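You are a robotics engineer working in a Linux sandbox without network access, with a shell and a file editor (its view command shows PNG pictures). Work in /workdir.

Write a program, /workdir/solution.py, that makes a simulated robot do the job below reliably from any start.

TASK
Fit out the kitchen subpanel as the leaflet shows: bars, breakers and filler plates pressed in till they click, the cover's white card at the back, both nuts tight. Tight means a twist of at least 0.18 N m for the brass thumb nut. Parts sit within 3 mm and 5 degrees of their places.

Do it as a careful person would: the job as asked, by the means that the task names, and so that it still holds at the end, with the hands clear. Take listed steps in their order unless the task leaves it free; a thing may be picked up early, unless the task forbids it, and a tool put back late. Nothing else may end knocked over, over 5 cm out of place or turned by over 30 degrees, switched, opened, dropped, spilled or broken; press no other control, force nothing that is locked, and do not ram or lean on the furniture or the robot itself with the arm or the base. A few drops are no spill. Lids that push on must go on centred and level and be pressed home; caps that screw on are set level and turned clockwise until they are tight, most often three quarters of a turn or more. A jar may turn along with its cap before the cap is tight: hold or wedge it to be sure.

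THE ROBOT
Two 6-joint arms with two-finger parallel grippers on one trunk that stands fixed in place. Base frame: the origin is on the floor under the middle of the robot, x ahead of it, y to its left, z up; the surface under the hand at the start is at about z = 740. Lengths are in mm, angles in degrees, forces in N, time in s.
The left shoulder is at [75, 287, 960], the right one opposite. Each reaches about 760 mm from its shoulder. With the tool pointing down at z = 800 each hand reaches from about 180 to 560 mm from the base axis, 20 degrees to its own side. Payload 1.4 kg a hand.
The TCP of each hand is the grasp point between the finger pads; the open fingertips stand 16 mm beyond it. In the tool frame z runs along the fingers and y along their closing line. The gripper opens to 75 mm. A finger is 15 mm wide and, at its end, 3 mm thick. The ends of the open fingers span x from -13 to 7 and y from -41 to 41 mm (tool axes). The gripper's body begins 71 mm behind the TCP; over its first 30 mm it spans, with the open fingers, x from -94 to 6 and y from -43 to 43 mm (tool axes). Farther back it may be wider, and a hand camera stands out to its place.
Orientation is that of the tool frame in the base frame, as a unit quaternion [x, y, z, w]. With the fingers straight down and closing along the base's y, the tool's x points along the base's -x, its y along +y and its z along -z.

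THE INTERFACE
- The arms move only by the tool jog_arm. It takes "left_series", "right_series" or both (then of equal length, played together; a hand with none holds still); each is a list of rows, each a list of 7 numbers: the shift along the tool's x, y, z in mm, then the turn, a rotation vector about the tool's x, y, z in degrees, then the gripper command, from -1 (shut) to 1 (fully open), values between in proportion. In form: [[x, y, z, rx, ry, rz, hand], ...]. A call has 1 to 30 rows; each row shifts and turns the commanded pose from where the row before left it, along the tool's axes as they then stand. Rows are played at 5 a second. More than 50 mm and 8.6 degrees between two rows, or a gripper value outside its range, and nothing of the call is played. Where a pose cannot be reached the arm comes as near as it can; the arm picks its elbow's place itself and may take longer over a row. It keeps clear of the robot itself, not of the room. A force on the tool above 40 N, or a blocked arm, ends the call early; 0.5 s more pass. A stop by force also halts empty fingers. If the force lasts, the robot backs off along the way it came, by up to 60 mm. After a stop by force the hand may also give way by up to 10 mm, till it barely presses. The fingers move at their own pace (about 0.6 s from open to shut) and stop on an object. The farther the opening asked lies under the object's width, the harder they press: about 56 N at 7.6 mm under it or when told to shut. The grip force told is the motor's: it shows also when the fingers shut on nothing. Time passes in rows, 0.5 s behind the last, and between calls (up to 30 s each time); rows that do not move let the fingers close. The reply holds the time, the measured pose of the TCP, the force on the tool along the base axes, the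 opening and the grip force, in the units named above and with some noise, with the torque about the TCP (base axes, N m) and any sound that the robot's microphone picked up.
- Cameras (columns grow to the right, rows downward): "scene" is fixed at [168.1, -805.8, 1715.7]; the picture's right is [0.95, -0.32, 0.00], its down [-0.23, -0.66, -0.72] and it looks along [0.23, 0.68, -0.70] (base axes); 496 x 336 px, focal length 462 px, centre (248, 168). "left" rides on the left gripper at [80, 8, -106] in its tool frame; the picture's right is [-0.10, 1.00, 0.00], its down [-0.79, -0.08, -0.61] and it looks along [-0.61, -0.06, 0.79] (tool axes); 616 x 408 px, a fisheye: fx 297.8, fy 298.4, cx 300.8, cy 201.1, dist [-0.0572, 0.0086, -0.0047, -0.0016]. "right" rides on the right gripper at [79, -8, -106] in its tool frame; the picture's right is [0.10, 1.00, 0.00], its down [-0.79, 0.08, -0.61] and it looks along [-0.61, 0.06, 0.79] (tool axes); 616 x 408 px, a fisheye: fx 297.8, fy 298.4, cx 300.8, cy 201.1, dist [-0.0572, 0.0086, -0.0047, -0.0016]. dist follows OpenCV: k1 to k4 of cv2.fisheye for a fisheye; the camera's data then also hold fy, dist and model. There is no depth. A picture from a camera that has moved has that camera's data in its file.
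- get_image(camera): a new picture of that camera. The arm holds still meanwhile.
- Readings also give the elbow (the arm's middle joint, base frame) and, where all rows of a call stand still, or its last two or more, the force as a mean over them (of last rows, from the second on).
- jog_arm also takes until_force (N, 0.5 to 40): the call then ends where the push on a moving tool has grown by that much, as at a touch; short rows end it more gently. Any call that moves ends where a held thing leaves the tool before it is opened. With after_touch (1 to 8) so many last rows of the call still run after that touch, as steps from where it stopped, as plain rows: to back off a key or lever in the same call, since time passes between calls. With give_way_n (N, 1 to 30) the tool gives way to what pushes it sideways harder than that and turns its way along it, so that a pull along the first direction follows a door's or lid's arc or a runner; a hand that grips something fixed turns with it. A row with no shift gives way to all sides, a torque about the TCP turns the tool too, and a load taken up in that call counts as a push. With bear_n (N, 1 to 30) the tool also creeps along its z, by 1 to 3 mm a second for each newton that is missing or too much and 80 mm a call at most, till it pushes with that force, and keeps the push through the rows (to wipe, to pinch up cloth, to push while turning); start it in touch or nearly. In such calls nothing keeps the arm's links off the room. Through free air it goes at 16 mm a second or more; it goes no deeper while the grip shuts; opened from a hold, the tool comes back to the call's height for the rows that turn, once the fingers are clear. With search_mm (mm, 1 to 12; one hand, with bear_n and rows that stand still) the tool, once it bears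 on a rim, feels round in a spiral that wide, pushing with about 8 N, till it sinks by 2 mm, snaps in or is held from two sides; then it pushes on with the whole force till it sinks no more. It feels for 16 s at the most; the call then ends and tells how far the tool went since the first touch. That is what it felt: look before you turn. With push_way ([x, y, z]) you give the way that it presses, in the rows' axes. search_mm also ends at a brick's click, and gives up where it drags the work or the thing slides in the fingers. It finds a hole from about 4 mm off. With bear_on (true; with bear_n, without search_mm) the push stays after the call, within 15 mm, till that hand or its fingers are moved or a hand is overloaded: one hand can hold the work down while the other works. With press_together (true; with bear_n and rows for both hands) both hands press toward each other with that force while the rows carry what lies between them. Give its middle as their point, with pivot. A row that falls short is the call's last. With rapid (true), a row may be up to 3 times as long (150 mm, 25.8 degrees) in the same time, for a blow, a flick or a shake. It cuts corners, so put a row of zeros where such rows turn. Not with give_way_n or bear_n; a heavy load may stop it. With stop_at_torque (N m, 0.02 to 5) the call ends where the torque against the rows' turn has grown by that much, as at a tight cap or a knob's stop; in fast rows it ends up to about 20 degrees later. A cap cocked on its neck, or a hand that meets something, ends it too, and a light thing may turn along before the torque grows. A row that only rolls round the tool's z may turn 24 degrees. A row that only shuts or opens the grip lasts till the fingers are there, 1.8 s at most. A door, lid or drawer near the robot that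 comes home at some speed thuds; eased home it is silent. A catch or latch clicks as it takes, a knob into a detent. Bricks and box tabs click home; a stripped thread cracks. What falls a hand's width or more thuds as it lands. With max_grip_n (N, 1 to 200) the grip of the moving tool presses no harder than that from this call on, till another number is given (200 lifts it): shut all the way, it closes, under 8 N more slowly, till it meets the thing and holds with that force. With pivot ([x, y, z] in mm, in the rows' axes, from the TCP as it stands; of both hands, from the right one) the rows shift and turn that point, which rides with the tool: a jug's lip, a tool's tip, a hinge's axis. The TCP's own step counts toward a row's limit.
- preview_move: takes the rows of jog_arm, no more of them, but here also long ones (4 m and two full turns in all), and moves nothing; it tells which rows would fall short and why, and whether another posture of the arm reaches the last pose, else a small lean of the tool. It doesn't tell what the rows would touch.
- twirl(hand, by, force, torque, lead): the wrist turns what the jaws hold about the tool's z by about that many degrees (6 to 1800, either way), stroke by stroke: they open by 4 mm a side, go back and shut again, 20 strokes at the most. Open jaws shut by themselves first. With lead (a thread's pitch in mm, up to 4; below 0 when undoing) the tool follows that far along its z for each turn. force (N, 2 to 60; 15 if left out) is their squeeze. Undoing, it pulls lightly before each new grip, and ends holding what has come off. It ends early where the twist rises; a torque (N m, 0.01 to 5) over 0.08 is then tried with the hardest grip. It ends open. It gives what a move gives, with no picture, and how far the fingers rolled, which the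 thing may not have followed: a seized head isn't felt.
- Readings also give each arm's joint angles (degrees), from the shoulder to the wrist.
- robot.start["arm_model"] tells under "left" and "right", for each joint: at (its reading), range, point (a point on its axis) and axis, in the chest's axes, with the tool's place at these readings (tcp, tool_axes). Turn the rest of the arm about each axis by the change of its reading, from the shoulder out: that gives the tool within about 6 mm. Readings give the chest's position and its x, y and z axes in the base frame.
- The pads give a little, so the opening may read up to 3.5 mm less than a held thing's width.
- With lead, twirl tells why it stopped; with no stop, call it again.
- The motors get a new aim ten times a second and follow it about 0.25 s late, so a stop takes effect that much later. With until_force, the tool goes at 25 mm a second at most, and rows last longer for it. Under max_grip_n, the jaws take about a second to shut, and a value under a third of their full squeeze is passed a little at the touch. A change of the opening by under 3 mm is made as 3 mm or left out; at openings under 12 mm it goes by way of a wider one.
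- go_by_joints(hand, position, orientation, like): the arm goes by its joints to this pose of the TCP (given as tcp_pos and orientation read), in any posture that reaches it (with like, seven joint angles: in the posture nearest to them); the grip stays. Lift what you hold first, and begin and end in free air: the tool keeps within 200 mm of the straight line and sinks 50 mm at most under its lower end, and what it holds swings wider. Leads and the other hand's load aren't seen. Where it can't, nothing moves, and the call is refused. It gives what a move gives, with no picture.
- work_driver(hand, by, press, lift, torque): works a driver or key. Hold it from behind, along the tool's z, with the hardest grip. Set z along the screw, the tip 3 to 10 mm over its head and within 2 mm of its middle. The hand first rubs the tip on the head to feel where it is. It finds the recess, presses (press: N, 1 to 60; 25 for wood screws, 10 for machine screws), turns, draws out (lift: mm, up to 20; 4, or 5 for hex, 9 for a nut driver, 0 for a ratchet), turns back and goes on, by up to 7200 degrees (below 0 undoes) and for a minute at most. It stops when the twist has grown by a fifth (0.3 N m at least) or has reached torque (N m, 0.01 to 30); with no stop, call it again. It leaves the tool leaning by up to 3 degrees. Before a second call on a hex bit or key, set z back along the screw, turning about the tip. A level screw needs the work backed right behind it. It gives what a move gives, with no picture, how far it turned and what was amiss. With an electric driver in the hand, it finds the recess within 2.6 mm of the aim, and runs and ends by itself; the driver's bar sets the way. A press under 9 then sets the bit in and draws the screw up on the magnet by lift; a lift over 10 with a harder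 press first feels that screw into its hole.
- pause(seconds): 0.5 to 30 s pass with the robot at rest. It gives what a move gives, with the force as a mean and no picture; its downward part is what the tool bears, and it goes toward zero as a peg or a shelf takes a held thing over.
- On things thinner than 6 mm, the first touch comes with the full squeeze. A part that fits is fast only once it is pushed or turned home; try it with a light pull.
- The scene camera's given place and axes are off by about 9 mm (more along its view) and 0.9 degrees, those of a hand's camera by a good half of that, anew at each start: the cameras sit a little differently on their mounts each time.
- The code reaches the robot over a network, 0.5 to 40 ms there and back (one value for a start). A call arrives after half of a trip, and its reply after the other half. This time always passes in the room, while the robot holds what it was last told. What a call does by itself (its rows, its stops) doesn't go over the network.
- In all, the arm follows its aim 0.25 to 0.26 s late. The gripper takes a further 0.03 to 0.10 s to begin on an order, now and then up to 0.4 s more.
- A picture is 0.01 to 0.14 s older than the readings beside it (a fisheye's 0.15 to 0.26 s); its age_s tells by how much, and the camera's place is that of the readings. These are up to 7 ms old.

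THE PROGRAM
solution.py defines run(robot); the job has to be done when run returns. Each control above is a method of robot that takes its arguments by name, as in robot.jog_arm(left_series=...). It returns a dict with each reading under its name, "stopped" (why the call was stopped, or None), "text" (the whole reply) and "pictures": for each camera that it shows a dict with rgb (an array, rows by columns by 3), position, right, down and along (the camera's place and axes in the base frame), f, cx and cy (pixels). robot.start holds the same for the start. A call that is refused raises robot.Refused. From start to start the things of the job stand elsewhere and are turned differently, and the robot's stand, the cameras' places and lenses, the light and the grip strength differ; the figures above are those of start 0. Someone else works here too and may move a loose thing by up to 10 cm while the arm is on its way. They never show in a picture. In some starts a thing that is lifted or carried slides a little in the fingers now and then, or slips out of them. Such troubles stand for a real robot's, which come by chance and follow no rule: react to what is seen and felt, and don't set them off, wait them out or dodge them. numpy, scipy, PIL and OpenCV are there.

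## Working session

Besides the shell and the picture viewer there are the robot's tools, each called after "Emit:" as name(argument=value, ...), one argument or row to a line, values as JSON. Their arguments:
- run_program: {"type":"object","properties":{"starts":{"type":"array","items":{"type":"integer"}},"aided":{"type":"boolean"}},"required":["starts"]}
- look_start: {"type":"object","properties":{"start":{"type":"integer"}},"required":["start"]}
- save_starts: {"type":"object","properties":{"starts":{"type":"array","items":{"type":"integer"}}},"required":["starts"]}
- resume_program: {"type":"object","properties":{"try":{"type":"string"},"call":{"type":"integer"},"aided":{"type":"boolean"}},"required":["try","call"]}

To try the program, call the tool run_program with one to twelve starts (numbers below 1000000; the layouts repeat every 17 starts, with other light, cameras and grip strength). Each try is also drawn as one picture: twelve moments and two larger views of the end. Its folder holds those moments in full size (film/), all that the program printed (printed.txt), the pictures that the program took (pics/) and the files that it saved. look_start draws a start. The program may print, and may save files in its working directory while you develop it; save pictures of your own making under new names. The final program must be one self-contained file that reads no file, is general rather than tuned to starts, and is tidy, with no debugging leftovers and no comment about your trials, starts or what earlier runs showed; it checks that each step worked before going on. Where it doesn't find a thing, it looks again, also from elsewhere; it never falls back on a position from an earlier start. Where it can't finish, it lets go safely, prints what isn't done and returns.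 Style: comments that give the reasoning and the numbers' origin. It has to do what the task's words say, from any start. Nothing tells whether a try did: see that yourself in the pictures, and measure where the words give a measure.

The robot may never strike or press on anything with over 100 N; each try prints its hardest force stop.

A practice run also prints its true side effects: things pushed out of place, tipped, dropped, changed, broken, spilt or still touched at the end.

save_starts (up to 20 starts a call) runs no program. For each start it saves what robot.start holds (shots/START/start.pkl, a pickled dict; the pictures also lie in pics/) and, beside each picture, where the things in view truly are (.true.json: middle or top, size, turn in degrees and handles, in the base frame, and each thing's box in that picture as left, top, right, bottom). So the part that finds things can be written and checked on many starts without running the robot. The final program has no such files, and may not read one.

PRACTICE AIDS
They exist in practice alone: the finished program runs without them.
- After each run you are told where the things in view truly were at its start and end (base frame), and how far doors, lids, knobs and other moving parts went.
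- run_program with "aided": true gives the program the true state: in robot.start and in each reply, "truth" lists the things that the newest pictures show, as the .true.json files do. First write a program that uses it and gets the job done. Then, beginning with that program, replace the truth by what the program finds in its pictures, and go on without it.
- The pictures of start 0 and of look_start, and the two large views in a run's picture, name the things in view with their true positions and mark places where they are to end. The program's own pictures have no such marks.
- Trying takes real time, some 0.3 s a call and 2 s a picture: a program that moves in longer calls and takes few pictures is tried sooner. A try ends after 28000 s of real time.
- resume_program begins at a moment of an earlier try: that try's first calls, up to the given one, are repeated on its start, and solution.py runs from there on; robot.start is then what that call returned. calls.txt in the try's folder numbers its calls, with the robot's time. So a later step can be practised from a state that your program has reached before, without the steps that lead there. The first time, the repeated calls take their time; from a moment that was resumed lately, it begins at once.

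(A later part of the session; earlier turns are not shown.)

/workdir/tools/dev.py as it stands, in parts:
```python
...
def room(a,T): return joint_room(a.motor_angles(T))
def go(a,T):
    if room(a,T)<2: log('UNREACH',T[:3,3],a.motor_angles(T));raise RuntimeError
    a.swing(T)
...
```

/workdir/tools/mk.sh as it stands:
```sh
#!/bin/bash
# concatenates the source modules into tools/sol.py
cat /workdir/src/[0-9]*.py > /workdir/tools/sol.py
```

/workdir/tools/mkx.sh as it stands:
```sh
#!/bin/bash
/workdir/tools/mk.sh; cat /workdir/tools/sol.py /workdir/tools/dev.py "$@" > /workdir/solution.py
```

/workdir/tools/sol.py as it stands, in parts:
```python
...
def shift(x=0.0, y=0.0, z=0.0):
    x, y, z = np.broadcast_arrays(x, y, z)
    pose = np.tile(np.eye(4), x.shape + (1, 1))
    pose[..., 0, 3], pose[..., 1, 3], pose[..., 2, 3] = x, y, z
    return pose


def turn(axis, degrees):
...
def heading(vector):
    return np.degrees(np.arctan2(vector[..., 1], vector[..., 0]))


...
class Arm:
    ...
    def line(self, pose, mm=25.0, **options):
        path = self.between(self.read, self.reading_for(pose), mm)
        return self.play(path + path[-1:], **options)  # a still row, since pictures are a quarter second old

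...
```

```bash
cd /workdir; cat src/40_vision.py src/50_belief.py
```

```text
# ---------------------------------------------------------------------------------------------
# Pictures
# ---------------------------------------------------------------------------------------------

# A colour is told by ln(red / green), ln(blue / green) and ln(brightness), less the bench top's,
# which takes out the camera's tint and exposure. These are the materials' means, measured so.
COLOURS = np.array([
    [0, 0, 0], [0, 0.02, -0.05], [-0.05, 0.17, -1.1], [-0.11, 0.23, -0.28], [-0.09, 0.19, 0.17], [-0.06, 0.16, -0.25],
    [0.4, -0.15, -0.65], [0.12, -0.38, -0.38], [0.75, 0.12, -0.72], [-0.55, -0.23, -0.76], [-0.4, 0.66, -0.55],
    [0.06, -0.9, -0.38],
])
BENCH_COLOUR = np.array([0.13, -0.24, 5.0])  # its usual value, where the estimate starts
GRIPPER_OUTLINE = np.array([(110, 285), (500, 285), (500, 350), (450, 408), (160, 408), (110, 350)])  # in pixels


def colour_features(image):
    logs = np.log(image + 8)
    return np.dstack([logs[..., 0] - logs[..., 1], logs[..., 2] - logs[..., 1], logs.mean(-1)])


def material_scores(features):
    """Per pixel and material, the log likelihood less that of the likeliest material."""
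    scores = np.zeros(features.shape[:2] + (len(COLOURS),), np.float32)
    warm = np.array([0.035, -0.05, -0.2])  # shade is lit by the wood, so it is darker and warmer
    for material in range(WOOD, len(COLOURS)):
        pale = np.append(COLOURS[material, :2] - COLOURS[GREY, :2], 0) * 0.2  # gloss and print wash a colour out
        cover = np.diag([0.03, 0.03, 0.3]) ** 2 + np.outer(warm, warm) + np.outer(pale, pale)
        whiten = np.linalg.inv(np.linalg.cholesky(cover))
        off = cv2.transform(features, np.c_[whiten, -whiten @ COLOURS[material]].astype(np.float32))
        squares = cv2.transform(off * off, np.ones((1, 3), np.float32))
        scores[..., material] = np.log(np.linalg.det(whiten)) - 5 * np.log1p(squares / 7)  # Student's t
    scores[..., 1:] -= scores[..., 1:].max(-1, keepdims=True)
    return np.maximum(scores, -6).astype(np.float16)


class View:
    """One picture of a hand camera, with what the arm read when it was taken."""

    def __init__(self, picture, arm):
        self.arm, self.opening, self.slack = arm, arm.opening, arm.slack.copy()
        axes = Rotation.from_matrix(np.array([picture["right"], picture["down"], picture["along"]]).T).as_matrix()
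        self.read = make_pose(axes, picture["position"]) @ inverse(arm.given_mount)
        self.focal, self.centre = np.array([picture["f"], picture["fy"]]), np.array([picture["cx"], picture["cy"]])
        self.lens = np.append(np.asarray(picture["dist"])[::-1], 1)
        self.image = cv2.GaussianBlur(picture["rgb"].astype(np.float32), (0, 0), 0.6)
        rows, columns = np.indices(self.image.shape[:2])
        clear = (np.hypot(columns - self.centre[0], rows - self.centre[1]) < 290).astype(np.uint8)  # the image circle
        cv2.fillPoly(clear, [GRIPPER_OUTLINE.astype(np.int32)], 0)
        self.clear = cv2.erode(clear, np.ones((7, 7), np.uint8), borderValue=0) > 0
        features = colour_features(self.image)
        arm.learn_bench_colour(features[self.clear][::7])
        self.scores = material_scores(features - arm.bench_colour.astype(np.float32))

    @property
    def pose(self):
        return self.arm.true_pose(self.read, self.slack) @ self.arm.mount

    def fingers(self):
        """The fingers in the camera's frame."""
        return [Body(shape, inverse(self.arm.mount) @ pose) for shape, pose in finger_poses(self.opening)]

    def project(self, points):
        """Pixels of points in the camera's frame (OpenCV's fisheye model)."""
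        radius = np.hypot(points[..., 0], points[..., 1]) + 1e-9
        angle = np.minimum(np.arctan2(radius, points[..., 2]), 1.3)
        return self.centre + self.focal * points[..., :2] * (angle * np.polyval(self.lens, angle**2) / radius)[..., None]

    def rays(self, pixels):
        flat = (pixels - self.centre) / self.focal
        angle = radius = np.linalg.norm(flat, axis=-1, keepdims=True) + 1e-9
        for _ in range(6):
            angle = np.minimum(radius / np.polyval(self.lens, angle**2), 1.3)
        return np.concatenate([flat / radius * np.sin(angle), np.cos(angle)], -1)

    def cells(self, pixels):
        """Row and column indices of pixels, kept inside the picture."""
        cells = np.clip(np.rint(pixels).astype(int), 0, np.array(self.clear.shape[::-1]) - 1)
        return cells[..., 1], cells[..., 0]


class Edges:
    """The points on a body's edges that a view should show, with the materials on either side.

    The body and the others, which hide it or lie behind it, are given in the camera's frame.
    """

    def __init__(self, view, body, others, most=400):
        shape, rotation = body.shape, body.pose[:3, :3]
        points = carry(body.pose, shape.points)
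        facing = np.einsum("nki,ni->nk", shape.normals @ rotation.T, points) < 0
        smooth = facing.all(1) & (np.einsum("ni,ni->n", *shape.normals.transpose(1, 0, 2)) > 0.6)
        pixels = view.project(points)
        chosen = np.flatnonzero(facing.any(1) & ~smooth & view.clear[view.cells(pixels)])
        chosen = np.random.default_rng(0).permutation(chosen)[: 2 * most]
        points, pixels, depth = points[chosen], pixels[chosen], np.linalg.norm(points[chosen], axis=1)
        run = view.project(points + shape.tangents[chosen] @ rotation.T) - pixels
        across = unit(run[:, ::-1] * (-1, 1))
        # Rays just beside the edge tell whether it shows; those 2 px off, whether another edge blurs it.
        beside = view.rays(pixels + np.array([-2.2, -0.4, 0.4, 2.2])[:, None, None] * across)
        hit, index, material, normal = (
            values.reshape(4, len(chosen), *values.shape[1:])
            for values in cast(np.zeros(3), beside.reshape(-1, 3), [body, *others])
        )
        alike = (material[1:] == material[:-1]) & (index[1:] == index[:-1])
        alike &= (np.sum(normal[1:] * normal[:-1], -1) > 0.6) | (index[1:] < 0)
        shown = ((index[1:3] == 0) & (np.abs(hit[1:3] - depth) < 4)).any(0) & (hit[1:3].min(0) > depth - 4)
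        shown &= ~alike[1] | (np.abs(hit[1] - hit[2]) > 5)
        shown &= np.linalg.norm(run, axis=1) * depth / view.focal[0] > 0.3  # not seen end on
        self.view, self.samples, self.pixels, self.across = view, chosen[shown], pixels[shown], across[shown]
        self.materials, self.depth, points = material[1:3, shown], depth[shown], points[shown]
        self.trust = np.where((alike[0] & alike[2])[shown], 1.0, 0.35)
        self.trust *= np.where(self.materials[0] == self.materials[1], 0.4, 1.0)  # told by shading alone
        self.line = np.unique(shape.ends[self.samples] @ (10000, 1), return_inverse=True)[1]
        # Pixels across the edge for each mm of shift and radian of turn round the body's middle.
        self.pull = np.stack([((view.project(points + 0.01 * axis) - self.pixels) * self.across).sum(1)
                              for axis in rotation.T], 1) / 0.01
        self.jacobian = np.hstack([self.pull, np.cross(shape.points[self.samples] - shape.middle, self.pull)])

    def scan(self, reach):
        """Offsets across the edges, every half pixel, how edge-like (0 to 1) each is, and its exact place."""
        offsets = np.arange(-reach - 1, reach + 1.1, 0.5)
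        line = self.pixels[:, None] + offsets[:, None] * self.across[:, None]
        along = self.across[:, None, ::-1] * (-1, 1)
        colours = sum(cv2.remap(self.view.image, (line + k * along).astype(np.float32), None, cv2.INTER_LINEAR,
                                borderMode=cv2.BORDER_REPLICATE) for k in (-1, 0, 1)) / 3
        slope = np.linalg.norm(colours[:, 2:] - colours[:, :-2], axis=2)
        before, slope, after = slope[:, :-2], slope[:, 1:-1], slope[:, 2:]
        offsets, line = offsets[2:-2], line[:, 2:-2]
        places = offsets + 0.25 * (before - after) / np.minimum(before - 2 * slope + after, -1e-6)
        strength = slope**2 / (slope**2 + 50) * ((slope >= before) & (slope > after))  # grain gives slopes up to 4
        fit = [[self.view.scores[(*self.view.cells(line + side * self.across[:, None]), material[:, None])]
                .astype(np.float32) for material in self.materials] for side in (-2, 2)]
        right_way = fit[0][0] + fit[1][1] - fit[0][1] - fit[1][0]
        strength *= np.exp(0.17 * (fit[0][0] + fit[1][1]) + 0.3 * np.clip(right_way, -3, 0))
        return offsets, strength, places


def search_step(edges, offsets, strength, mean, cover):
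    """The step that lays the most edge points on edges, by sampling ever closer round the best."""
    random = np.random.default_rng(1)
    root, weight = np.linalg.cholesky(cover), edges.trust * min(0.5, 120 / edges.trust.sum())
    base, pixels = edges.jacobian @ mean, edges.jacobian @ root
    centre, scatter = np.zeros(6), 1.4 * np.eye(6)
    for _ in range(7):
        blur = max(0.7, 0.25 * np.sqrt(np.mean(np.sum((pixels @ scatter) ** 2, 1))))
        table = blur_peaks(strength, blur)
        trials = centre + random.standard_normal((500, 6)) @ scatter.T
        trials[0] = centre
        columns = np.clip(np.rint((base + trials @ pixels.T - offsets[0]) * 2).astype(int), 0, len(offsets) - 1)
        worth = table[np.arange(len(base)), columns] @ weight - 0.25 * np.sum(trials**2, 1)
        best = trials[np.argsort(-worth)[:20]]
        centre, scatter = best.mean(0), np.linalg.cholesky(1.5 * np.cov(best.T) + 1e-6 * np.eye(6))
    return mean + root @ centre


def blur_peaks(strength, blur):
    """Each peak widened to a tent of its own height, falling to nothing over about 2.5 blurs."""
    table, fall = strength.copy(), np.exp(-0.35 / blur)
    for k in range(1, table.shape[1]):
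        np.maximum(table[:, k], fall * table[:, k - 1], out=table[:, k])
        np.maximum(table[:, -k - 1], fall * table[:, -k], out=table[:, -k - 1])
    return table


class Fit:
    """A body laid onto the edges of a picture, starting from a pose whose error has a known covariance.

    step is the correction in the body's frame; information and pull are the normal equations that
    the picture adds; match is the share of the expected edges that were found, and size their number.
    """

    def __init__(self, view, body, others, cover, sift=None):
        self.step, self.match, self.size = np.zeros(6), 0.0, 0.0
        self.information, self.pull = np.zeros((6, 6)), np.zeros(6)
        stiffness, doubt = np.linalg.inv(cover), cover
        for _ in range(4):
            edges = Edges(view, Body(body.shape, body.pose @ nudge(self.step, body.shape.middle)), others)
            if sift:
                edges.trust *= sift(edges)
            if edges.trust.sum() < 4:
                self.match = self.size = 0.0
                return
            scatter = np.sqrt(np.einsum("ni,ij,nj->n", edges.jacobian, doubt, edges.jacobian))
            offsets, strength, places = edges.scan(int(np.clip(3 * np.percentile(scatter, 80) + 2, 4, 26)))
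            step = np.zeros(6)
            if np.percentile(scatter, 80) > 1.0:
                step = search_step(edges, offsets, strength, step, doubt)
            step = self.refine(edges, strength, places, step, stiffness)
            self.step = step_of(nudge(self.step) @ nudge(step))
            self.edges = edges
            if np.percentile(np.abs(edges.jacobian @ step), 90) < 1.0:
                break
            doubt = np.linalg.inv(stiffness + self.information / 30)
        self.surprise = self.step @ stiffness @ self.step

    def refine(self, edges, strength, places, step, stiffness):
        jacobian, rows = edges.jacobian, np.arange(len(strength))
        # The points of one edge share its error (0.2 px, and 0.2 mm in the model), so an edge counts as two.
        variance = 0.2**2 + (0.2 * edges.view.focal[0] / edges.depth) ** 2
        for width in (1.6, 1.2, 0.9, 0.7, 0.6, 0.6):
            off = places - (jacobian @ step)[:, None]
            nearest = (strength / (1 + (off / width / 1.5) ** 2)).argmax(1)
            found, off = strength[rows, nearest], off[rows, nearest]
            weight = edges.trust * found / (1 + (off / width) ** 2) ** 2
            weight /= 0.3**2 + variance * np.bincount(edges.line, weight)[edges.line] / 2
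            self.information = jacobian.T @ (jacobian * weight[:, None])
            self.pull = jacobian.T @ (weight * off) + self.information @ (self.step + step)
            step = np.linalg.solve(self.information + stiffness, self.pull) - self.step
        self.size = edges.trust.sum()
        self.match = edges.trust @ (found / (1 + (off / 1.2) ** 4)) / self.size
        self.off, self.weight = off, weight
        return step


# ---------------------------------------------------------------------------------------------
# What is known: one Kalman filter over the arms' errors and the poses of all things
# ---------------------------------------------------------------------------------------------


class Belief:
    """Joint covariance of its members' errors. Each member keeps its own estimate and can correct it."""

    def __init__(self):
        self.cover, self.members = np.zeros((0, 0)), []

    def join(self, member, cover):
        member.block = slice(len(self.cover), len(self.cover) + len(cover))
        self.cover = np.pad(self.cover, (0, len(cover)))
        self.cover[member.block, member.block] = cover
        self.members.append(member)

    def rows(self, member, matrix):
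        """A matrix over one member's errors, widened to all errors."""
        wide = np.zeros((len(matrix), len(self.cover)))
        wide[:, member.block] = matrix
        return wide

    def redefine(self, member, rows, noise):
        """The member's errors become these combinations of all errors, plus new noise."""
        self.cover[member.block] = rows @ self.cover
        self.cover[:, member.block] = self.cover @ rows.T
        self.loosen(member, noise)

    def loosen(self, member, noise):
        self.cover[member.block, member.block] += noise

    def doubt(self, rows):
        return rows @ self.cover @ rows.T

    def update(self, rows, information, pull):
        """Take in a measurement of rows @ errors, given by its normal equations."""
        shared = self.cover @ rows.T
        gain = shared @ np.linalg.inv(np.eye(len(rows)) + information @ rows @ shared)
        self.cover -= gain @ information @ shared.T
        self.cover = (self.cover + self.cover.T) / 2
        correction = gain @ pull
        for member in self.members:
            member.correct(correction[member.block])

    def measure(self, rows, values, deviations):
        information = np.diag(1 / np.broadcast_to(deviations, len(rows)) ** 2)
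        self.update(rows, information, information @ values)


class Thing:
    """A thing of the job. It rests in the room, or rides on a parent: an arm or another thing."""

    def __init__(self, belief, name, shape):
        self.belief, self.name, self.shape = belief, name, shape
        self.parent, self.local = None, None  # no pose until it is found
        belief.join(self, np.eye(6))

    @property
    def pose(self):
        return self.local if self.parent is None else self.parent.pose @ self.local

    @property
    def middle(self):
        return carry(self.pose, self.shape.middle)

    def correct(self, step):
        if self.local is not None:
            self.local = self.local @ nudge(step, self.shape.middle)

    def twist_map(self, about):
        return twist_map(self.pose @ shift(*self.shape.middle), about)

    def twist_rows(self, about):
        """How the errors move the thing, as a step round a base point."""
        rows = self.belief.rows(self, self.twist_map(about))
        return rows if self.parent is None else rows + self.parent.twist_rows(about)

    def rows_from(self, other):
        """How the errors move the thing, in its own frame, as seen from an arm or another thing."""
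        middle = self.middle
        rows = self.twist_rows(middle) - (0 if other is None else other.twist_rows(middle))
        return np.linalg.solve(self.twist_map(middle), rows)

    def put(self, local, parent, cover):
        """Start anew from this pose."""
        self.local, self.parent = local, parent
        self.belief.redefine(self, self.belief.rows(self, np.zeros((6, 6))), cover)

    def hand_over(self, parent, noise):
        """From now on it rides on another parent (None: it rests)."""
        self.belief.redefine(self, self.rows_from(parent), noise)
        self.local = self.pose if parent is None else inverse(parent.pose) @ self.pose
        self.parent = parent

    def lay(self, up, height):
        """It is known to lie flat, with this axis of its own up and its middle at that height."""
        rows, up = self.twist_rows(self.middle), self.pose[:3, :3] @ up
        self.belief.measure(rows[2:5], [height - self.middle[Z], up[Y], -up[X]], [0.15, 0.001, 0.001])
```

```bash
cd /workdir; cat src/60_arm.py src/70_world.py tools/dev.py tools/x3.py
```

```text
# ---------------------------------------------------------------------------------------------
# The arms
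# ---------------------------------------------------------------------------------------------

# The motors' readings miss the true joint angles by an offset, by sag under gravity and by play in
# the gears. The sizes come from fitting this model to camera poses seen in pictures.
BACKLASH = np.array([0.15, 0.04, 0.06, 0.1, 0.08, 0.4])  # degrees that a joint trails its motor
PLAY = np.array([0.1, 0.05, 0.06, 0.1, 0.1, 0.25])  # what is left of the play, degrees
LINK_MASSES = (0.0, 1.2, 1.0, 0.35, 0.35, 0.7)  # kg, rough: they only scale the sag
LINK_MIDDLES = ((0, 0, 0), (0, 0, 132), (122, 0, 30), (0, 0, 0), (0, 0, 0), (-4, 0, -56))
OFFSETS, LOOSE, SAG, BASE, TIP = slice(0, 6), slice(6, 12), slice(12, 18), slice(18, 24), slice(24, 27)


class Arm:
    """One arm: its errors as far as they are known, and its moves, given as true poses of the tool."""

    def __init__(self, robot, side, belief):
        self.robot, self.side, self.belief, self.base = robot, side, belief, arm_base(side)
        s = SIDES[side]  # the camera's place in the tool frame, from the robot's description
        axes = [[-0.0975 * s, -0.787, -0.6093], [0.9952, -0.0777 * s, -0.0592 * s], [-0.0008 * s, -0.612, 0.7908]]
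        self.mount = self.given_mount = make_pose(Rotation.from_matrix(axes).as_matrix(), (79.6, 7.9 * s, -105.7))
        self.bench_colour, self.pictures_taken = BENCH_COLOUR.copy(), 0
        self.errors, self.slack, self.held, self.grip = np.zeros(27), np.zeros(6), None, 1.0
        self.errors[SAG][3] = 0.8
        belief.join(self, np.diag(np.r_[
            [0.8, 1.0, 1.0, 2.5, 2.0, 3.5], PLAY, [0.001, 0.05, 0.15, 0.4, 0.4, 0.001],
            [9, 6, 7], np.radians([0.25, 0.3, 0.001]), [0.7, 0.7, 0.7]] ** 2))
        self.angles = None
        self.take_reading(robot.start)

    # ----- where it truly is

    def torques(self, frames):
        """Gravity's torque on each joint, N m."""
        weights = [(carry(frame, middle), mass) for frame, middle, mass in zip(frames, LINK_MIDDLES, LINK_MASSES)]
        return np.array([
            sum(np.cross(point - frame[:3, 3], (0, 0, -9.81e-3 * mass)) for point, mass in weights[k:]) @ frame[:3, axis]
            for k, (frame, axis) in enumerate(zip(frames, JOINT_AXES))])

    def true_pose(self, read, slack):
        angles, errors = joint_angles(self.base, read), self.errors
        sag = errors[SAG] * self.torques(joint_frames(self.base, angles))
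        angles = angles + errors[OFFSETS] + errors[LOOSE] + sag - BACKLASH * slack
        return joint_frames(self.base @ nudge(errors[BASE]), angles)[-1] @ FLANGE @ shift(*errors[TIP])

    @property
    def pose(self):
        if self.known_pose is None:
            self.known_pose = self.true_pose(self.read, self.slack)
        return self.known_pose

    def correct(self, step):
        self.errors += step
        self.known_pose = None

    def twist_rows(self, about):
        frames = joint_frames(self.base, self.angles + self.errors[OFFSETS])
        joints = np.radians([twist_map(frame, about)[:, 3 + axis] for frame, axis in zip(frames, JOINT_AXES)]).T
        return self.belief.rows(self, np.hstack([
            joints, joints, joints * self.torques(frames), twist_map(self.base, about), twist_map(self.pose, about)[:, :3]]))

    def take_reading(self, reply):
        self.read = make_pose(Rotation.from_quat(reply[self.side + "_orientation"]).as_matrix(), reply[self.side + "_tcp_pos"])
        self.opening, self.force = reply[self.side + "_grip_width"], np.array(reply[self.side + "_ft_force"])
        self.reply = reply
        self.pass_through(joint_angles(self.base, self.read))

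    def pass_through(self, angles):
        """A joint that has moved trails its motor, its play is drawn anew, and the model drifts a little."""
        if self.angles is not None:
            moved = angles - self.angles
            self.slack = np.clip(self.slack + moved / np.maximum(BACKLASH, 0.15), -1, 1)
            keep, noise = np.ones(len(self.errors)), np.zeros(len(self.errors))
            keep[LOOSE] = 0.95 * np.exp(-np.abs(moved) / 1.5)
            noise[LOOSE] = PLAY**2 * (1 - keep[LOOSE] ** 2)
            noise[OFFSETS] = 0.005**2 * np.abs(moved)
            self.errors *= keep
            self.belief.redefine(self, self.belief.rows(self, np.diag(keep)), np.diag(noise))
        self.angles, self.known_pose = angles, None

    def reading_for(self, pose):
        """What the motors have to read for the tool to be truly at this pose."""
        read = pose @ inverse(self.pose) @ self.read
        for _ in range(3):
            slack = np.clip(self.slack + (joint_angles(self.base, read) - self.angles) / np.maximum(BACKLASH, 0.15), -1, 1)
            read = read @ inverse(self.true_pose(read, slack)) @ pose
        return read

    def motor_angles(self, poses):
        """The same as joint angles, roughly (to half a degree) but for many poses at once."""
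        return joint_angles(self.base @ nudge(self.errors[BASE]), poses) - self.errors[OFFSETS]

    # ----- its camera

    def learn_bench_colour(self, features):
        """The bench fills much of every picture: follow the commonest colour near the last estimate."""
        colour = self.bench_colour
        for _ in range(4):
            bench = features[(np.abs(features - colour) < (0.06, 0.06, 1.0)).all(1)]
            if len(bench) < 1500:
                return
            colour = np.append(np.median(bench[:, :2], 0), np.percentile(bench[:, 2], 60))
        self.pictures_taken += 1
        self.bench_colour += (colour - self.bench_colour) / min(self.pictures_taken, 8)

    def picture(self):
        return View(self.robot.get_image(camera=self.side)["pictures"][self.side], self)

    def find_mount(self, views):
        """The camera sits some 4 mm and 0.3 degrees off its given place; the fingers' outline tells how."""
        half = views[0].opening / 2
        shape = Shape([(stuff, corners + (0, sign * half, 0)) for sign in (-1, 1) for stuff, corners in finger_solids(sign)], 1.5)
        rows = np.linalg.inv(twist_map(shift(*shape.middle), self.mount[:3, 3]))
        cover = rows @ spread(3.7, 0.3) @ rows.T

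        def outline(edges):
            points = shape.points[edges.samples]
            return (edges.materials == ANY).any(0) & (points[:, Z] > np.where(points[:, X] > 0, -42, -29))

        body = Body(shape, inverse(self.given_mount))
        best = max((Fit(view, body, [], cover, outline) for view in views), key=lambda fit: fit.match * fit.size)
        body.pose = body.pose @ nudge(best.step, shape.middle)
        fits = [Fit(view, body, [], cover / 100, outline) for view in views]
        stiffness = np.linalg.inv(cover)
        step = np.linalg.solve(stiffness + sum(fit.information for fit in fits),
                               sum(fit.pull for fit in fits) - stiffness @ best.step)
        self.mount = inverse(body.pose @ nudge(step, shape.middle))
        return best.match

    # ----- its moves

    def play(self, path, **options):
        """Play poses, as the motors read them, one to a row. Tells whether all were played."""
        path = [self.read, *path]
        steps = [step_of(inverse(a) @ b) for a, b in zip(path, path[1:])]
        rows = [[*step[:3].tolist(), *np.degrees(step[3:]).tolist(), self.grip] for step in steps]
        for first in range(0, len(rows), 30):
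            self.take_reading(self.robot.jog_arm(**{self.side + "_series": rows[first:first + 30]}, **options))
            if self.reply["stopped"]:
                return False
        return True

    @staticmethod
    def between(start, end, mm=40.0, degrees=7.0):
        """Poses on the straight way, no farther apart than that."""
        step = step_of(inverse(start) @ end)
        count = int(max(np.linalg.norm(step[:3]) / mm, np.degrees(np.linalg.norm(step[3:])) / degrees)) + 1
        return [start @ nudge(step * (k + 1) / count) for k in range(count)]

    def line(self, pose, mm=25.0, **options):
        path = self.between(self.read, self.reading_for(pose), mm)
        return self.play(path + path[-1:], **options)  # a still row, since pictures are a quarter second old

    def swing(self, pose):
        """Move with all joints turning evenly, which stays within reach wherever both ends are."""
        start, end = self.angles, joint_angles(self.base, self.reading_for(pose))
        for count in itertools.count(1):
            path = joint_frames(self.base, np.linspace(start, end, count + 1))[-1] @ FLANGE
            if all(np.less(gap(a, b), (45, 8)).all() for a, b in zip(path, path[1:])):
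                return self.play([*path[1:], path[-1]])

    def set_opening(self, opening, **options):
        self.grip = float(np.clip(opening / 37.5 - 1, -1, 1))
        return self.play([self.read] * 3, **options)


# ---------------------------------------------------------------------------------------------
# The work place
# ---------------------------------------------------------------------------------------------

BREAKERS = {"black": BLACK, "red": RED, "yellow": YELLOW, "blue": BLUE, "green": GREEN}
SHAPES = {
    "enclosure": Shape(enclosure_solids()), "cover": Shape(cover_solids()), "carrier": Shape(carrier_solids()),
    "neutral bar": Shape(bar_solids(WHITE, STEEL, 56)), "ground bar": Shape(bar_solids(GREEN, COPPER, 40)),
    "filler": Shape(filler_solids()), "nut": Shape(nut_solids()),
    **{f"{name} breaker": Shape(breaker_solids(colour, 2 if colour == BLACK else 1)) for name, colour in BREAKERS.items()},
}
KIT = ("enclosure", "cover", "carrier", "black breaker", "red breaker", "red breaker", "yellow breaker", "blue breaker",
       "green breaker", "blue breaker", "neutral bar", "ground bar", "nut", "nut", "filler", "filler")


class World:
    """The arms and the things, kept up to date from the pictures."""

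    def __init__(self, robot):
        self.robot, self.belief = robot, Belief()
        self.arms = {side: Arm(robot, side, self.belief) for side in SIDES}
        self.things = [Thing(self.belief, name, SHAPES[name]) for name in KIT]
        self.enclosure, self.cover, self.carrier = self.things[:3]

    def found(self):
        return [thing for thing in self.things if thing.local is not None]

    def fit(self, view, thing, extra=0.0, pose=None):
        camera = inverse(view.pose)
        others = [Body(other.shape, camera @ other.pose) for other in self.found() if other is not thing]
        cover = self.belief.doubt(thing.rows_from(view.arm)) + spread(0.1, 0.05) + extra
        return Fit(view, Body(thing.shape, camera @ (thing.pose if pose is None else pose)), others + view.fingers(), cover)

    def take_in(self, view, things=None):
        """Correct the belief by all things that the view shows, the largest in the picture first."""
        fits, camera = {}, view.pose[:3, 3]
        for thing in sorted(things or self.found(), key=lambda t: np.linalg.norm(t.middle - camera) / t.shape.radius):
            self.belief.loosen(thing, spread(0.05, np.degrees(0.05 / thing.shape.radius)))  # the models' own error
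            fit = fits[thing] = self.fit(view, thing)
            if fit.size > 12 and fit.match > 0.3 and fit.surprise < 60:
                self.belief.update(thing.rows_from(view.arm), fit.information, fit.pull)
        return fits

    def look(self, arm, things=None):
        self.view = arm.picture()
        return self.take_in(self.view, things)


import sys,os,pickle,time
sys.path.insert(0,'/workdir/tools')
np.set_printoptions(precision=1,suppress=True,linewidth=190)
TN={'subpanel enclosure':'enclosure','subpanel cover':'cover','breaker carrier':'carrier','black double breaker':'black breaker','white neutral bar':'neutral bar','green ground bar':'ground bar','white filler plate':'filler','brass thumb nut':'nut'}
def tname(n): return TN.get(n,n.replace(' single',''))
_log=None
def log(*a):
    global _log
    if _log is None: _log=open('log.txt','a')
    print(*a,file=_log,flush=True)
def truth_pose(t):
    return shift(*t['centre'][:2],t['foot_top_z'][0])@turn(Z,t['yaw']+(90 if 'carrier' in t['name'] else 0))
def init_truth(w,tr):
    for t in tr:
        if t['tilt']>2 or 'leaflet' in t['name']: continue
        th=next((x for x in w.things if x.name==tname(t['name']) and x.local is None),None)
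        if th: th.put(truth_pose(t),None,spread([.5,.5,.3],[.05,.05,.6]))
def draw(w,view,z=2,things=None,fits=None):
    im=cv2.resize(view.image[...,::-1],None,fx=z,fy=z,interpolation=cv2.INTER_CUBIC)
    im=(255*(np.clip(im,0,255)/255.)**.8).astype(np.uint8);cam=inverse(view.pose)
    B={t:Body(t.shape,cam@t.pose) for t in w.found()}
    for t in things or w.found():
        e=Edges(view,B[t],[b for o,b in B.items() if o is not t]+view.fingers(),3000)
        for x,y in np.rint((e.pixels+.5)*z-.5).astype(int): im[y:y+(z+1)//2,x:x+(z+1)//2]=(255,0,255)
    return im
def bootstrap(w,robot):
    import fit0,json
    d=json.load(open('/workdir/v/dim.json'));d.update(floor=2,H=55.5,plz=8.5,railz=14.5,busz=9.3,stabz=17.7,pinz=9.7,cz=9)
    tr=[t for t in robot.start['truth'] if 'leaflet' not in t['name']];init_truth(w,tr);th=fit0.truth_things(tr,d)
    for side,a in w.arms.items():
        p=dict(robot.start['pictures'][side]);mask=fit0.hand_mask(side,16);C=fit0.coarse(p,fit0.campose(p),th,mask);C,q,n=fit0.fitcam(p,C,th,mask)
        v=View(p,a);a.find_mount([v]);o=v.pose[:3,3]
        w.belief.measure(a.twist_rows(o),step_of(C@inverse(v.pose),o),np.array([3,3,3,.01,.01,.01]));w.take_in(v)
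def s6(T):
    d=step_of(T);d[3:]*=57.3;return d
NP=[0]
def see(w,a,tag='',save=False,things=None):
    p0=a.pose;f=w.look(a,things)
    log('  look',tag,s6(inverse(p0)@a.pose),' '.join('%s:%d/%d/%d'%(th.name[:3],100*x.match,x.size,x.surprise) for th,x in f.items() if x.size>12)[:90])
    if save: cv2.imwrite('o%03d_%s.jpg'%(NP[0],tag),draw(w,w.view));NP[0]+=1
    return f
def said(a):
    t=a.reply['text'];return 't%.1f '%a.reply['t']+(a.reply['stopped'] or '')+' '+' '.join(l for l in t.split('\n') if not l.startswith(('left_','right_','t:','chest','truth','left joints','right joints','stops so far','stopped')))[:300]
def hover(a,p,yaw,pitch=0): return shift(*p)@turn(Z,yaw)@turn(Y,-pitch)@DOWN
def room(a,T): return joint_room(a.motor_angles(T))
def go(a,T):
    if room(a,T)<2: log('UNREACH',T[:3,3],a.motor_angles(T));raise RuntimeError
    a.swing(T)
def settle(a,T,tol=.6,n=4):
    for _ in range(n):
        if gap(a.pose,T)[0]<tol and gap(a.pose,T)[1]<.6: break
        a.line(T)
def pick(w,a,th,G,op,close=0):
    T=lambda h:shift(z=h)@th.pose@G
    a.grip=op/37.5-1;go(a,T(110));w.look(a);a.line(T(25));w.look(a);a.line(T(3));a.line(T(0));log('at grasp',s6(inverse(T(0))@a.pose),a.force,said(a))
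    a.set_opening(close);log('gripped',a.opening,a.reply[a.side+'_grip_force'])
    th.hand_over(a,spread(1.5,2.5));a.line(shift(z=110)@a.pose);see(w,a,'held',1);log('in hand',s6(G@th.local))
def bear(a,f,n=6,**k):
    a.play([a.read]*n,bear_n=f,push_way=(a.pose[:3,:3].T@[0,0,-1]).tolist(),**k)
def run(robot):
    S0=int(os.getcwd().split('start')[-1]);w=World(robot);bootstrap(w,robot);a,R=w.arms['left'],w.arms['right'];E=w.enclosure
    go(R,hover(R,(300,-350,950),0))
    for p,yaw,pit in (((400,250,930),0,0),((380,100,900),-60,10),((420,300,880),60,0),((450,150,900),-20,25)):
        go(a,hover(a,p,yaw,pit));w.look(a)
    near=lambda x,y:min(w.found(),key=lambda t:np.hypot(*(t.middle[:2]-(x,y))))
    bar=S0!=10;th=near(530,32) if bar else near(455,83);S=shift(0,66,2) if bar else shift(-2.5*19,0,8.5)
    Gs=[shift(z=(12 if bar else 45)+16)@turn(Z,k)@DOWN@turn(Y,t) for k in (0,180) for t in (0,10,-10,20,-20,30,-30)]
    G=max(Gs,key=lambda G:min(room(a,th.pose@G),room(a,E.pose@S@G),6)+G[2,2]*-10);log('room',room(a,th.pose@G),room(a,E.pose@S@G),G[:3,2])
    pick(w,a,th,G,30 if bar else 60)
    T=lambda h,off=(0,0):E.pose@shift(*off,h)@S@inverse(th.local)
    rel=lambda:s6(inverse(E.pose@S)@th.pose)
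    go(a,T(115));w.look(a);a.line(T(35));see(w,a,'35',1);rng=np.random.default_rng(0)
    for k in range(26):
        off=rng.uniform(-2,2,2)*(.7 if bar else 1)
        a.line(T(13,off));w.look(a);r0=rel();bear(a,5,8);w.look(a);r1=rel();f1=a.force;s1=said(a)
        if k<2: see(w,a,'in',1)
        bear(a,1,6);log(k,off,r0[:3],'->',r1,f1,s1,'| unl',a.force,rel()[:3])
        a.line(T(14,rel()[:2]));
    for k in range(6):
        a.line(T(13));w.look(a);bear(a,5,8);w.look(a);log('try',rel());bear(a,26,9);s=said(a);w.look(a);log(' press',rel(),a.force,s);bear(a,1,10);log(' unl',rel(),a.force)
        if 'snap' in s: break
        a.line(T(14,rel()[:2]))
    p=a.pose;a.set_opening(a.opening+12);log('moved at opening',s6(inverse(p)@a.pose));th.hand_over(E,spread(1,1));a.line(shift(z=60)@a.pose);see(w,a,'end',1);log(rel())
```

```bash
cd /workdir; cat >> tools/dev.py <<'E'
def reach(a,T):
    r=T[:2,3]-a.base[:2,3];h=heading(r)
    for t in range(0,45,3):
        U=T.copy();U[:3,:3]=(turn(Z,h)@turn(Y,-t)@turn(Z,-h))[:3,:3]@T[:3,:3]
        if room(a,U)>3: return U
    return T
E
python - <<'E'
s=open('tools/x3.py').read()
s=s.replace("go(a,T(110))","go(a,reach(a,T(110)))").replace("a.line(shift(z=110)@a.pose);see","a.line(shift(z=30)@a.pose);a.line(reach(a,shift(z=75)@a.pose));see").replace("go(a,T(115))","go(a,reach(a,T(105)))")
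open('tools/x3.py','w').write(s)
E
tools/mkx.sh tools/x3.py
```

```text
(no output)
```

Emit:
run_program(
  starts=[10,27],
  aided=true,
)

```text
start 10: the program ran to its end; ended at 203 s after 191 calls; force stops 0; side effects: none; picture: runs/010_start10/film.png
truly, at the start (base frame, mm): subpanel enclosure middle [441.0, 292.0, 775.0], turned 24.0 degrees; subpanel cover middle [464.0, 626.0, 753.0], turned 97.0 degrees; black double breaker middle [345.0, 73.0, 782.0], turned -90.0 degrees; red single breaker middle [455.0, 83.0, 782.0], turned -90.0 degrees; red single breaker middle [345.0, -50.0, 782.0], turned -90.0 degrees; yellow single breaker middle [455.0, -23.0, 782.0], turned -90.0 degrees; blue single breaker middle [345.0, 5.0, 782.0], turned -90.0 degrees; green single breaker middle [455.0, 30.0, 782.0], turned -90.0 degrees; blue single breaker middle [345.0, -105.0, 782.0], turned -90.0 degrees; white neutral bar middle [530.0, 32.0, 761.0], turned -90.0 degrees; green ground bar middle [632.0, -57.0, 751.0], turned 52.0 degrees; white filler plate middle [447.0, -70.0, 756.0], turned -90.0 degrees; white filler plate middle [464.0, -125.0, 756.0], turned -99.0 degrees; brass thumb nut middle [523.0, -110.0, 757.0], turned -90.0 degrees; brass thumb nut middle [613.0, 112.0, 748.0], turned -174.0 degrees; breaker carrier middle [440.0, -15.0, 748.0], turned -90.0 degrees
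truly, at the end (base frame, mm): subpanel enclosure middle [441.0, 292.0, 775.0], turned 24.0 degrees; subpanel cover middle [464.0, 626.0, 753.0], turned 97.0 degrees; black double breaker middle [345.0, 73.0, 782.0], turned -90.0 degrees; red single breaker middle [398.0, 273.0, 782.0], turned 24.0 degrees; red single breaker middle [345.0, -50.0, 782.0], turned -90.0 degrees; yellow single breaker middle [455.0, -23.0, 782.0], turned -90.0 degrees; blue single breaker middle [345.0, 5.0, 782.0], turned -90.0 degrees; green single breaker middle [455.0, 30.0, 782.0], turned -90.0 degrees; blue single breaker middle [345.0, -105.0, 782.0], turned -90.0 degrees; white neutral bar middle [530.0, 32.0, 761.0], turned -90.0 degrees; green ground bar middle [632.0, -57.0, 751.0], turned 52.0 degrees; white filler plate middle [447.0, -70.0, 756.0], turned -90.0 degrees; white filler plate middle [464.0, -125.0, 756.0], turned -99.0 degrees; brass thumb nut middle [523.0, -110.0, 757.0], turned -90.0 degrees; brass thumb nut middle [613.0, 112.0, 748.0], turned -174.0 degrees; breaker carrier middle [440.0, -15.0, 748.0], turned -90.0 degrees

start 27: the program ran to its end; ended at 196 s after 191 calls; force stops 0; side effects: none; picture: runs/010_start27/film.png
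truly, at the start (base frame, mm): subpanel enclosure middle [441.0, 292.0, 775.0], turned 24.0 degrees; subpanel cover middle [463.0, 626.0, 753.0], turned 97.0 degrees; black double breaker middle [345.0, 73.0, 782.0], turned -90.0 degrees; red single breaker middle [455.0, 83.0, 782.0], turned -90.0 degrees; red single breaker middle [345.0, -50.0, 782.0], turned -90.0 degrees; yellow single breaker middle [455.0, -23.0, 782.0], turned -90.0 degrees; blue single breaker middle [345.0, 5.0, 782.0], turned -90.0 degrees; green single breaker middle [455.0, 30.0, 782.0], turned -90.0 degrees; blue single breaker middle [345.0, -105.0, 782.0], turned -90.0 degrees; white neutral bar middle [530.0, 32.0, 761.0], turned -90.0 degrees; green ground bar middle [632.0, -57.0, 751.0], turned 52.0 degrees; white filler plate middle [447.0, -70.0, 756.0], turned -90.0 degrees; white filler plate middle [464.0, -125.0, 756.0], turned -99.0 degrees; brass thumb nut middle [523.0, -110.0, 757.0], turned -90.0 degrees; brass thumb nut middle [613.0, 112.0, 748.0], turned -174.0 degrees; breaker carrier middle [440.0, -15.0, 748.0], turned -90.0 degrees
truly, at the end (base frame, mm): subpanel enclosure middle [441.0, 292.0, 775.0], turned 24.0 degrees; subpanel cover middle [463.0, 626.0, 753.0], turned 97.0 degrees; black double breaker middle [345.0, 73.0, 782.0], turned -90.0 degrees; red single breaker middle [455.0, 83.0, 782.0], turned -90.0 degrees; red single breaker middle [345.0, -50.0, 782.0], turned -90.0 degrees; yellow single breaker middle [455.0, -23.0, 782.0], turned -90.0 degrees; blue single breaker middle [345.0, 5.0, 782.0], turned -90.0 degrees; green single breaker middle [455.0, 30.0, 782.0], turned -90.0 degrees; blue single breaker middle [345.0, -105.0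, 782.0], turned -90.0 degrees; white neutral bar middle [415.0, 353.0, 756.0], turned 24.0 degrees; green ground bar middle [632.0, -57.0, 751.0], turned 52.0 degrees; white filler plate middle [447.0, -70.0, 756.0], turned -90.0 degrees; white filler plate middle [464.0, -125.0, 756.0], turned -99.0 degrees; brass thumb nut middle [523.0, -110.0, 757.0], turned -90.0 degrees; brass thumb nut middle [613.0, 112.0, 748.0], turned -174.0 degrees; subpanel leaflet middle [747.0, 298.0, 873.0], turned -89.0 degrees
```

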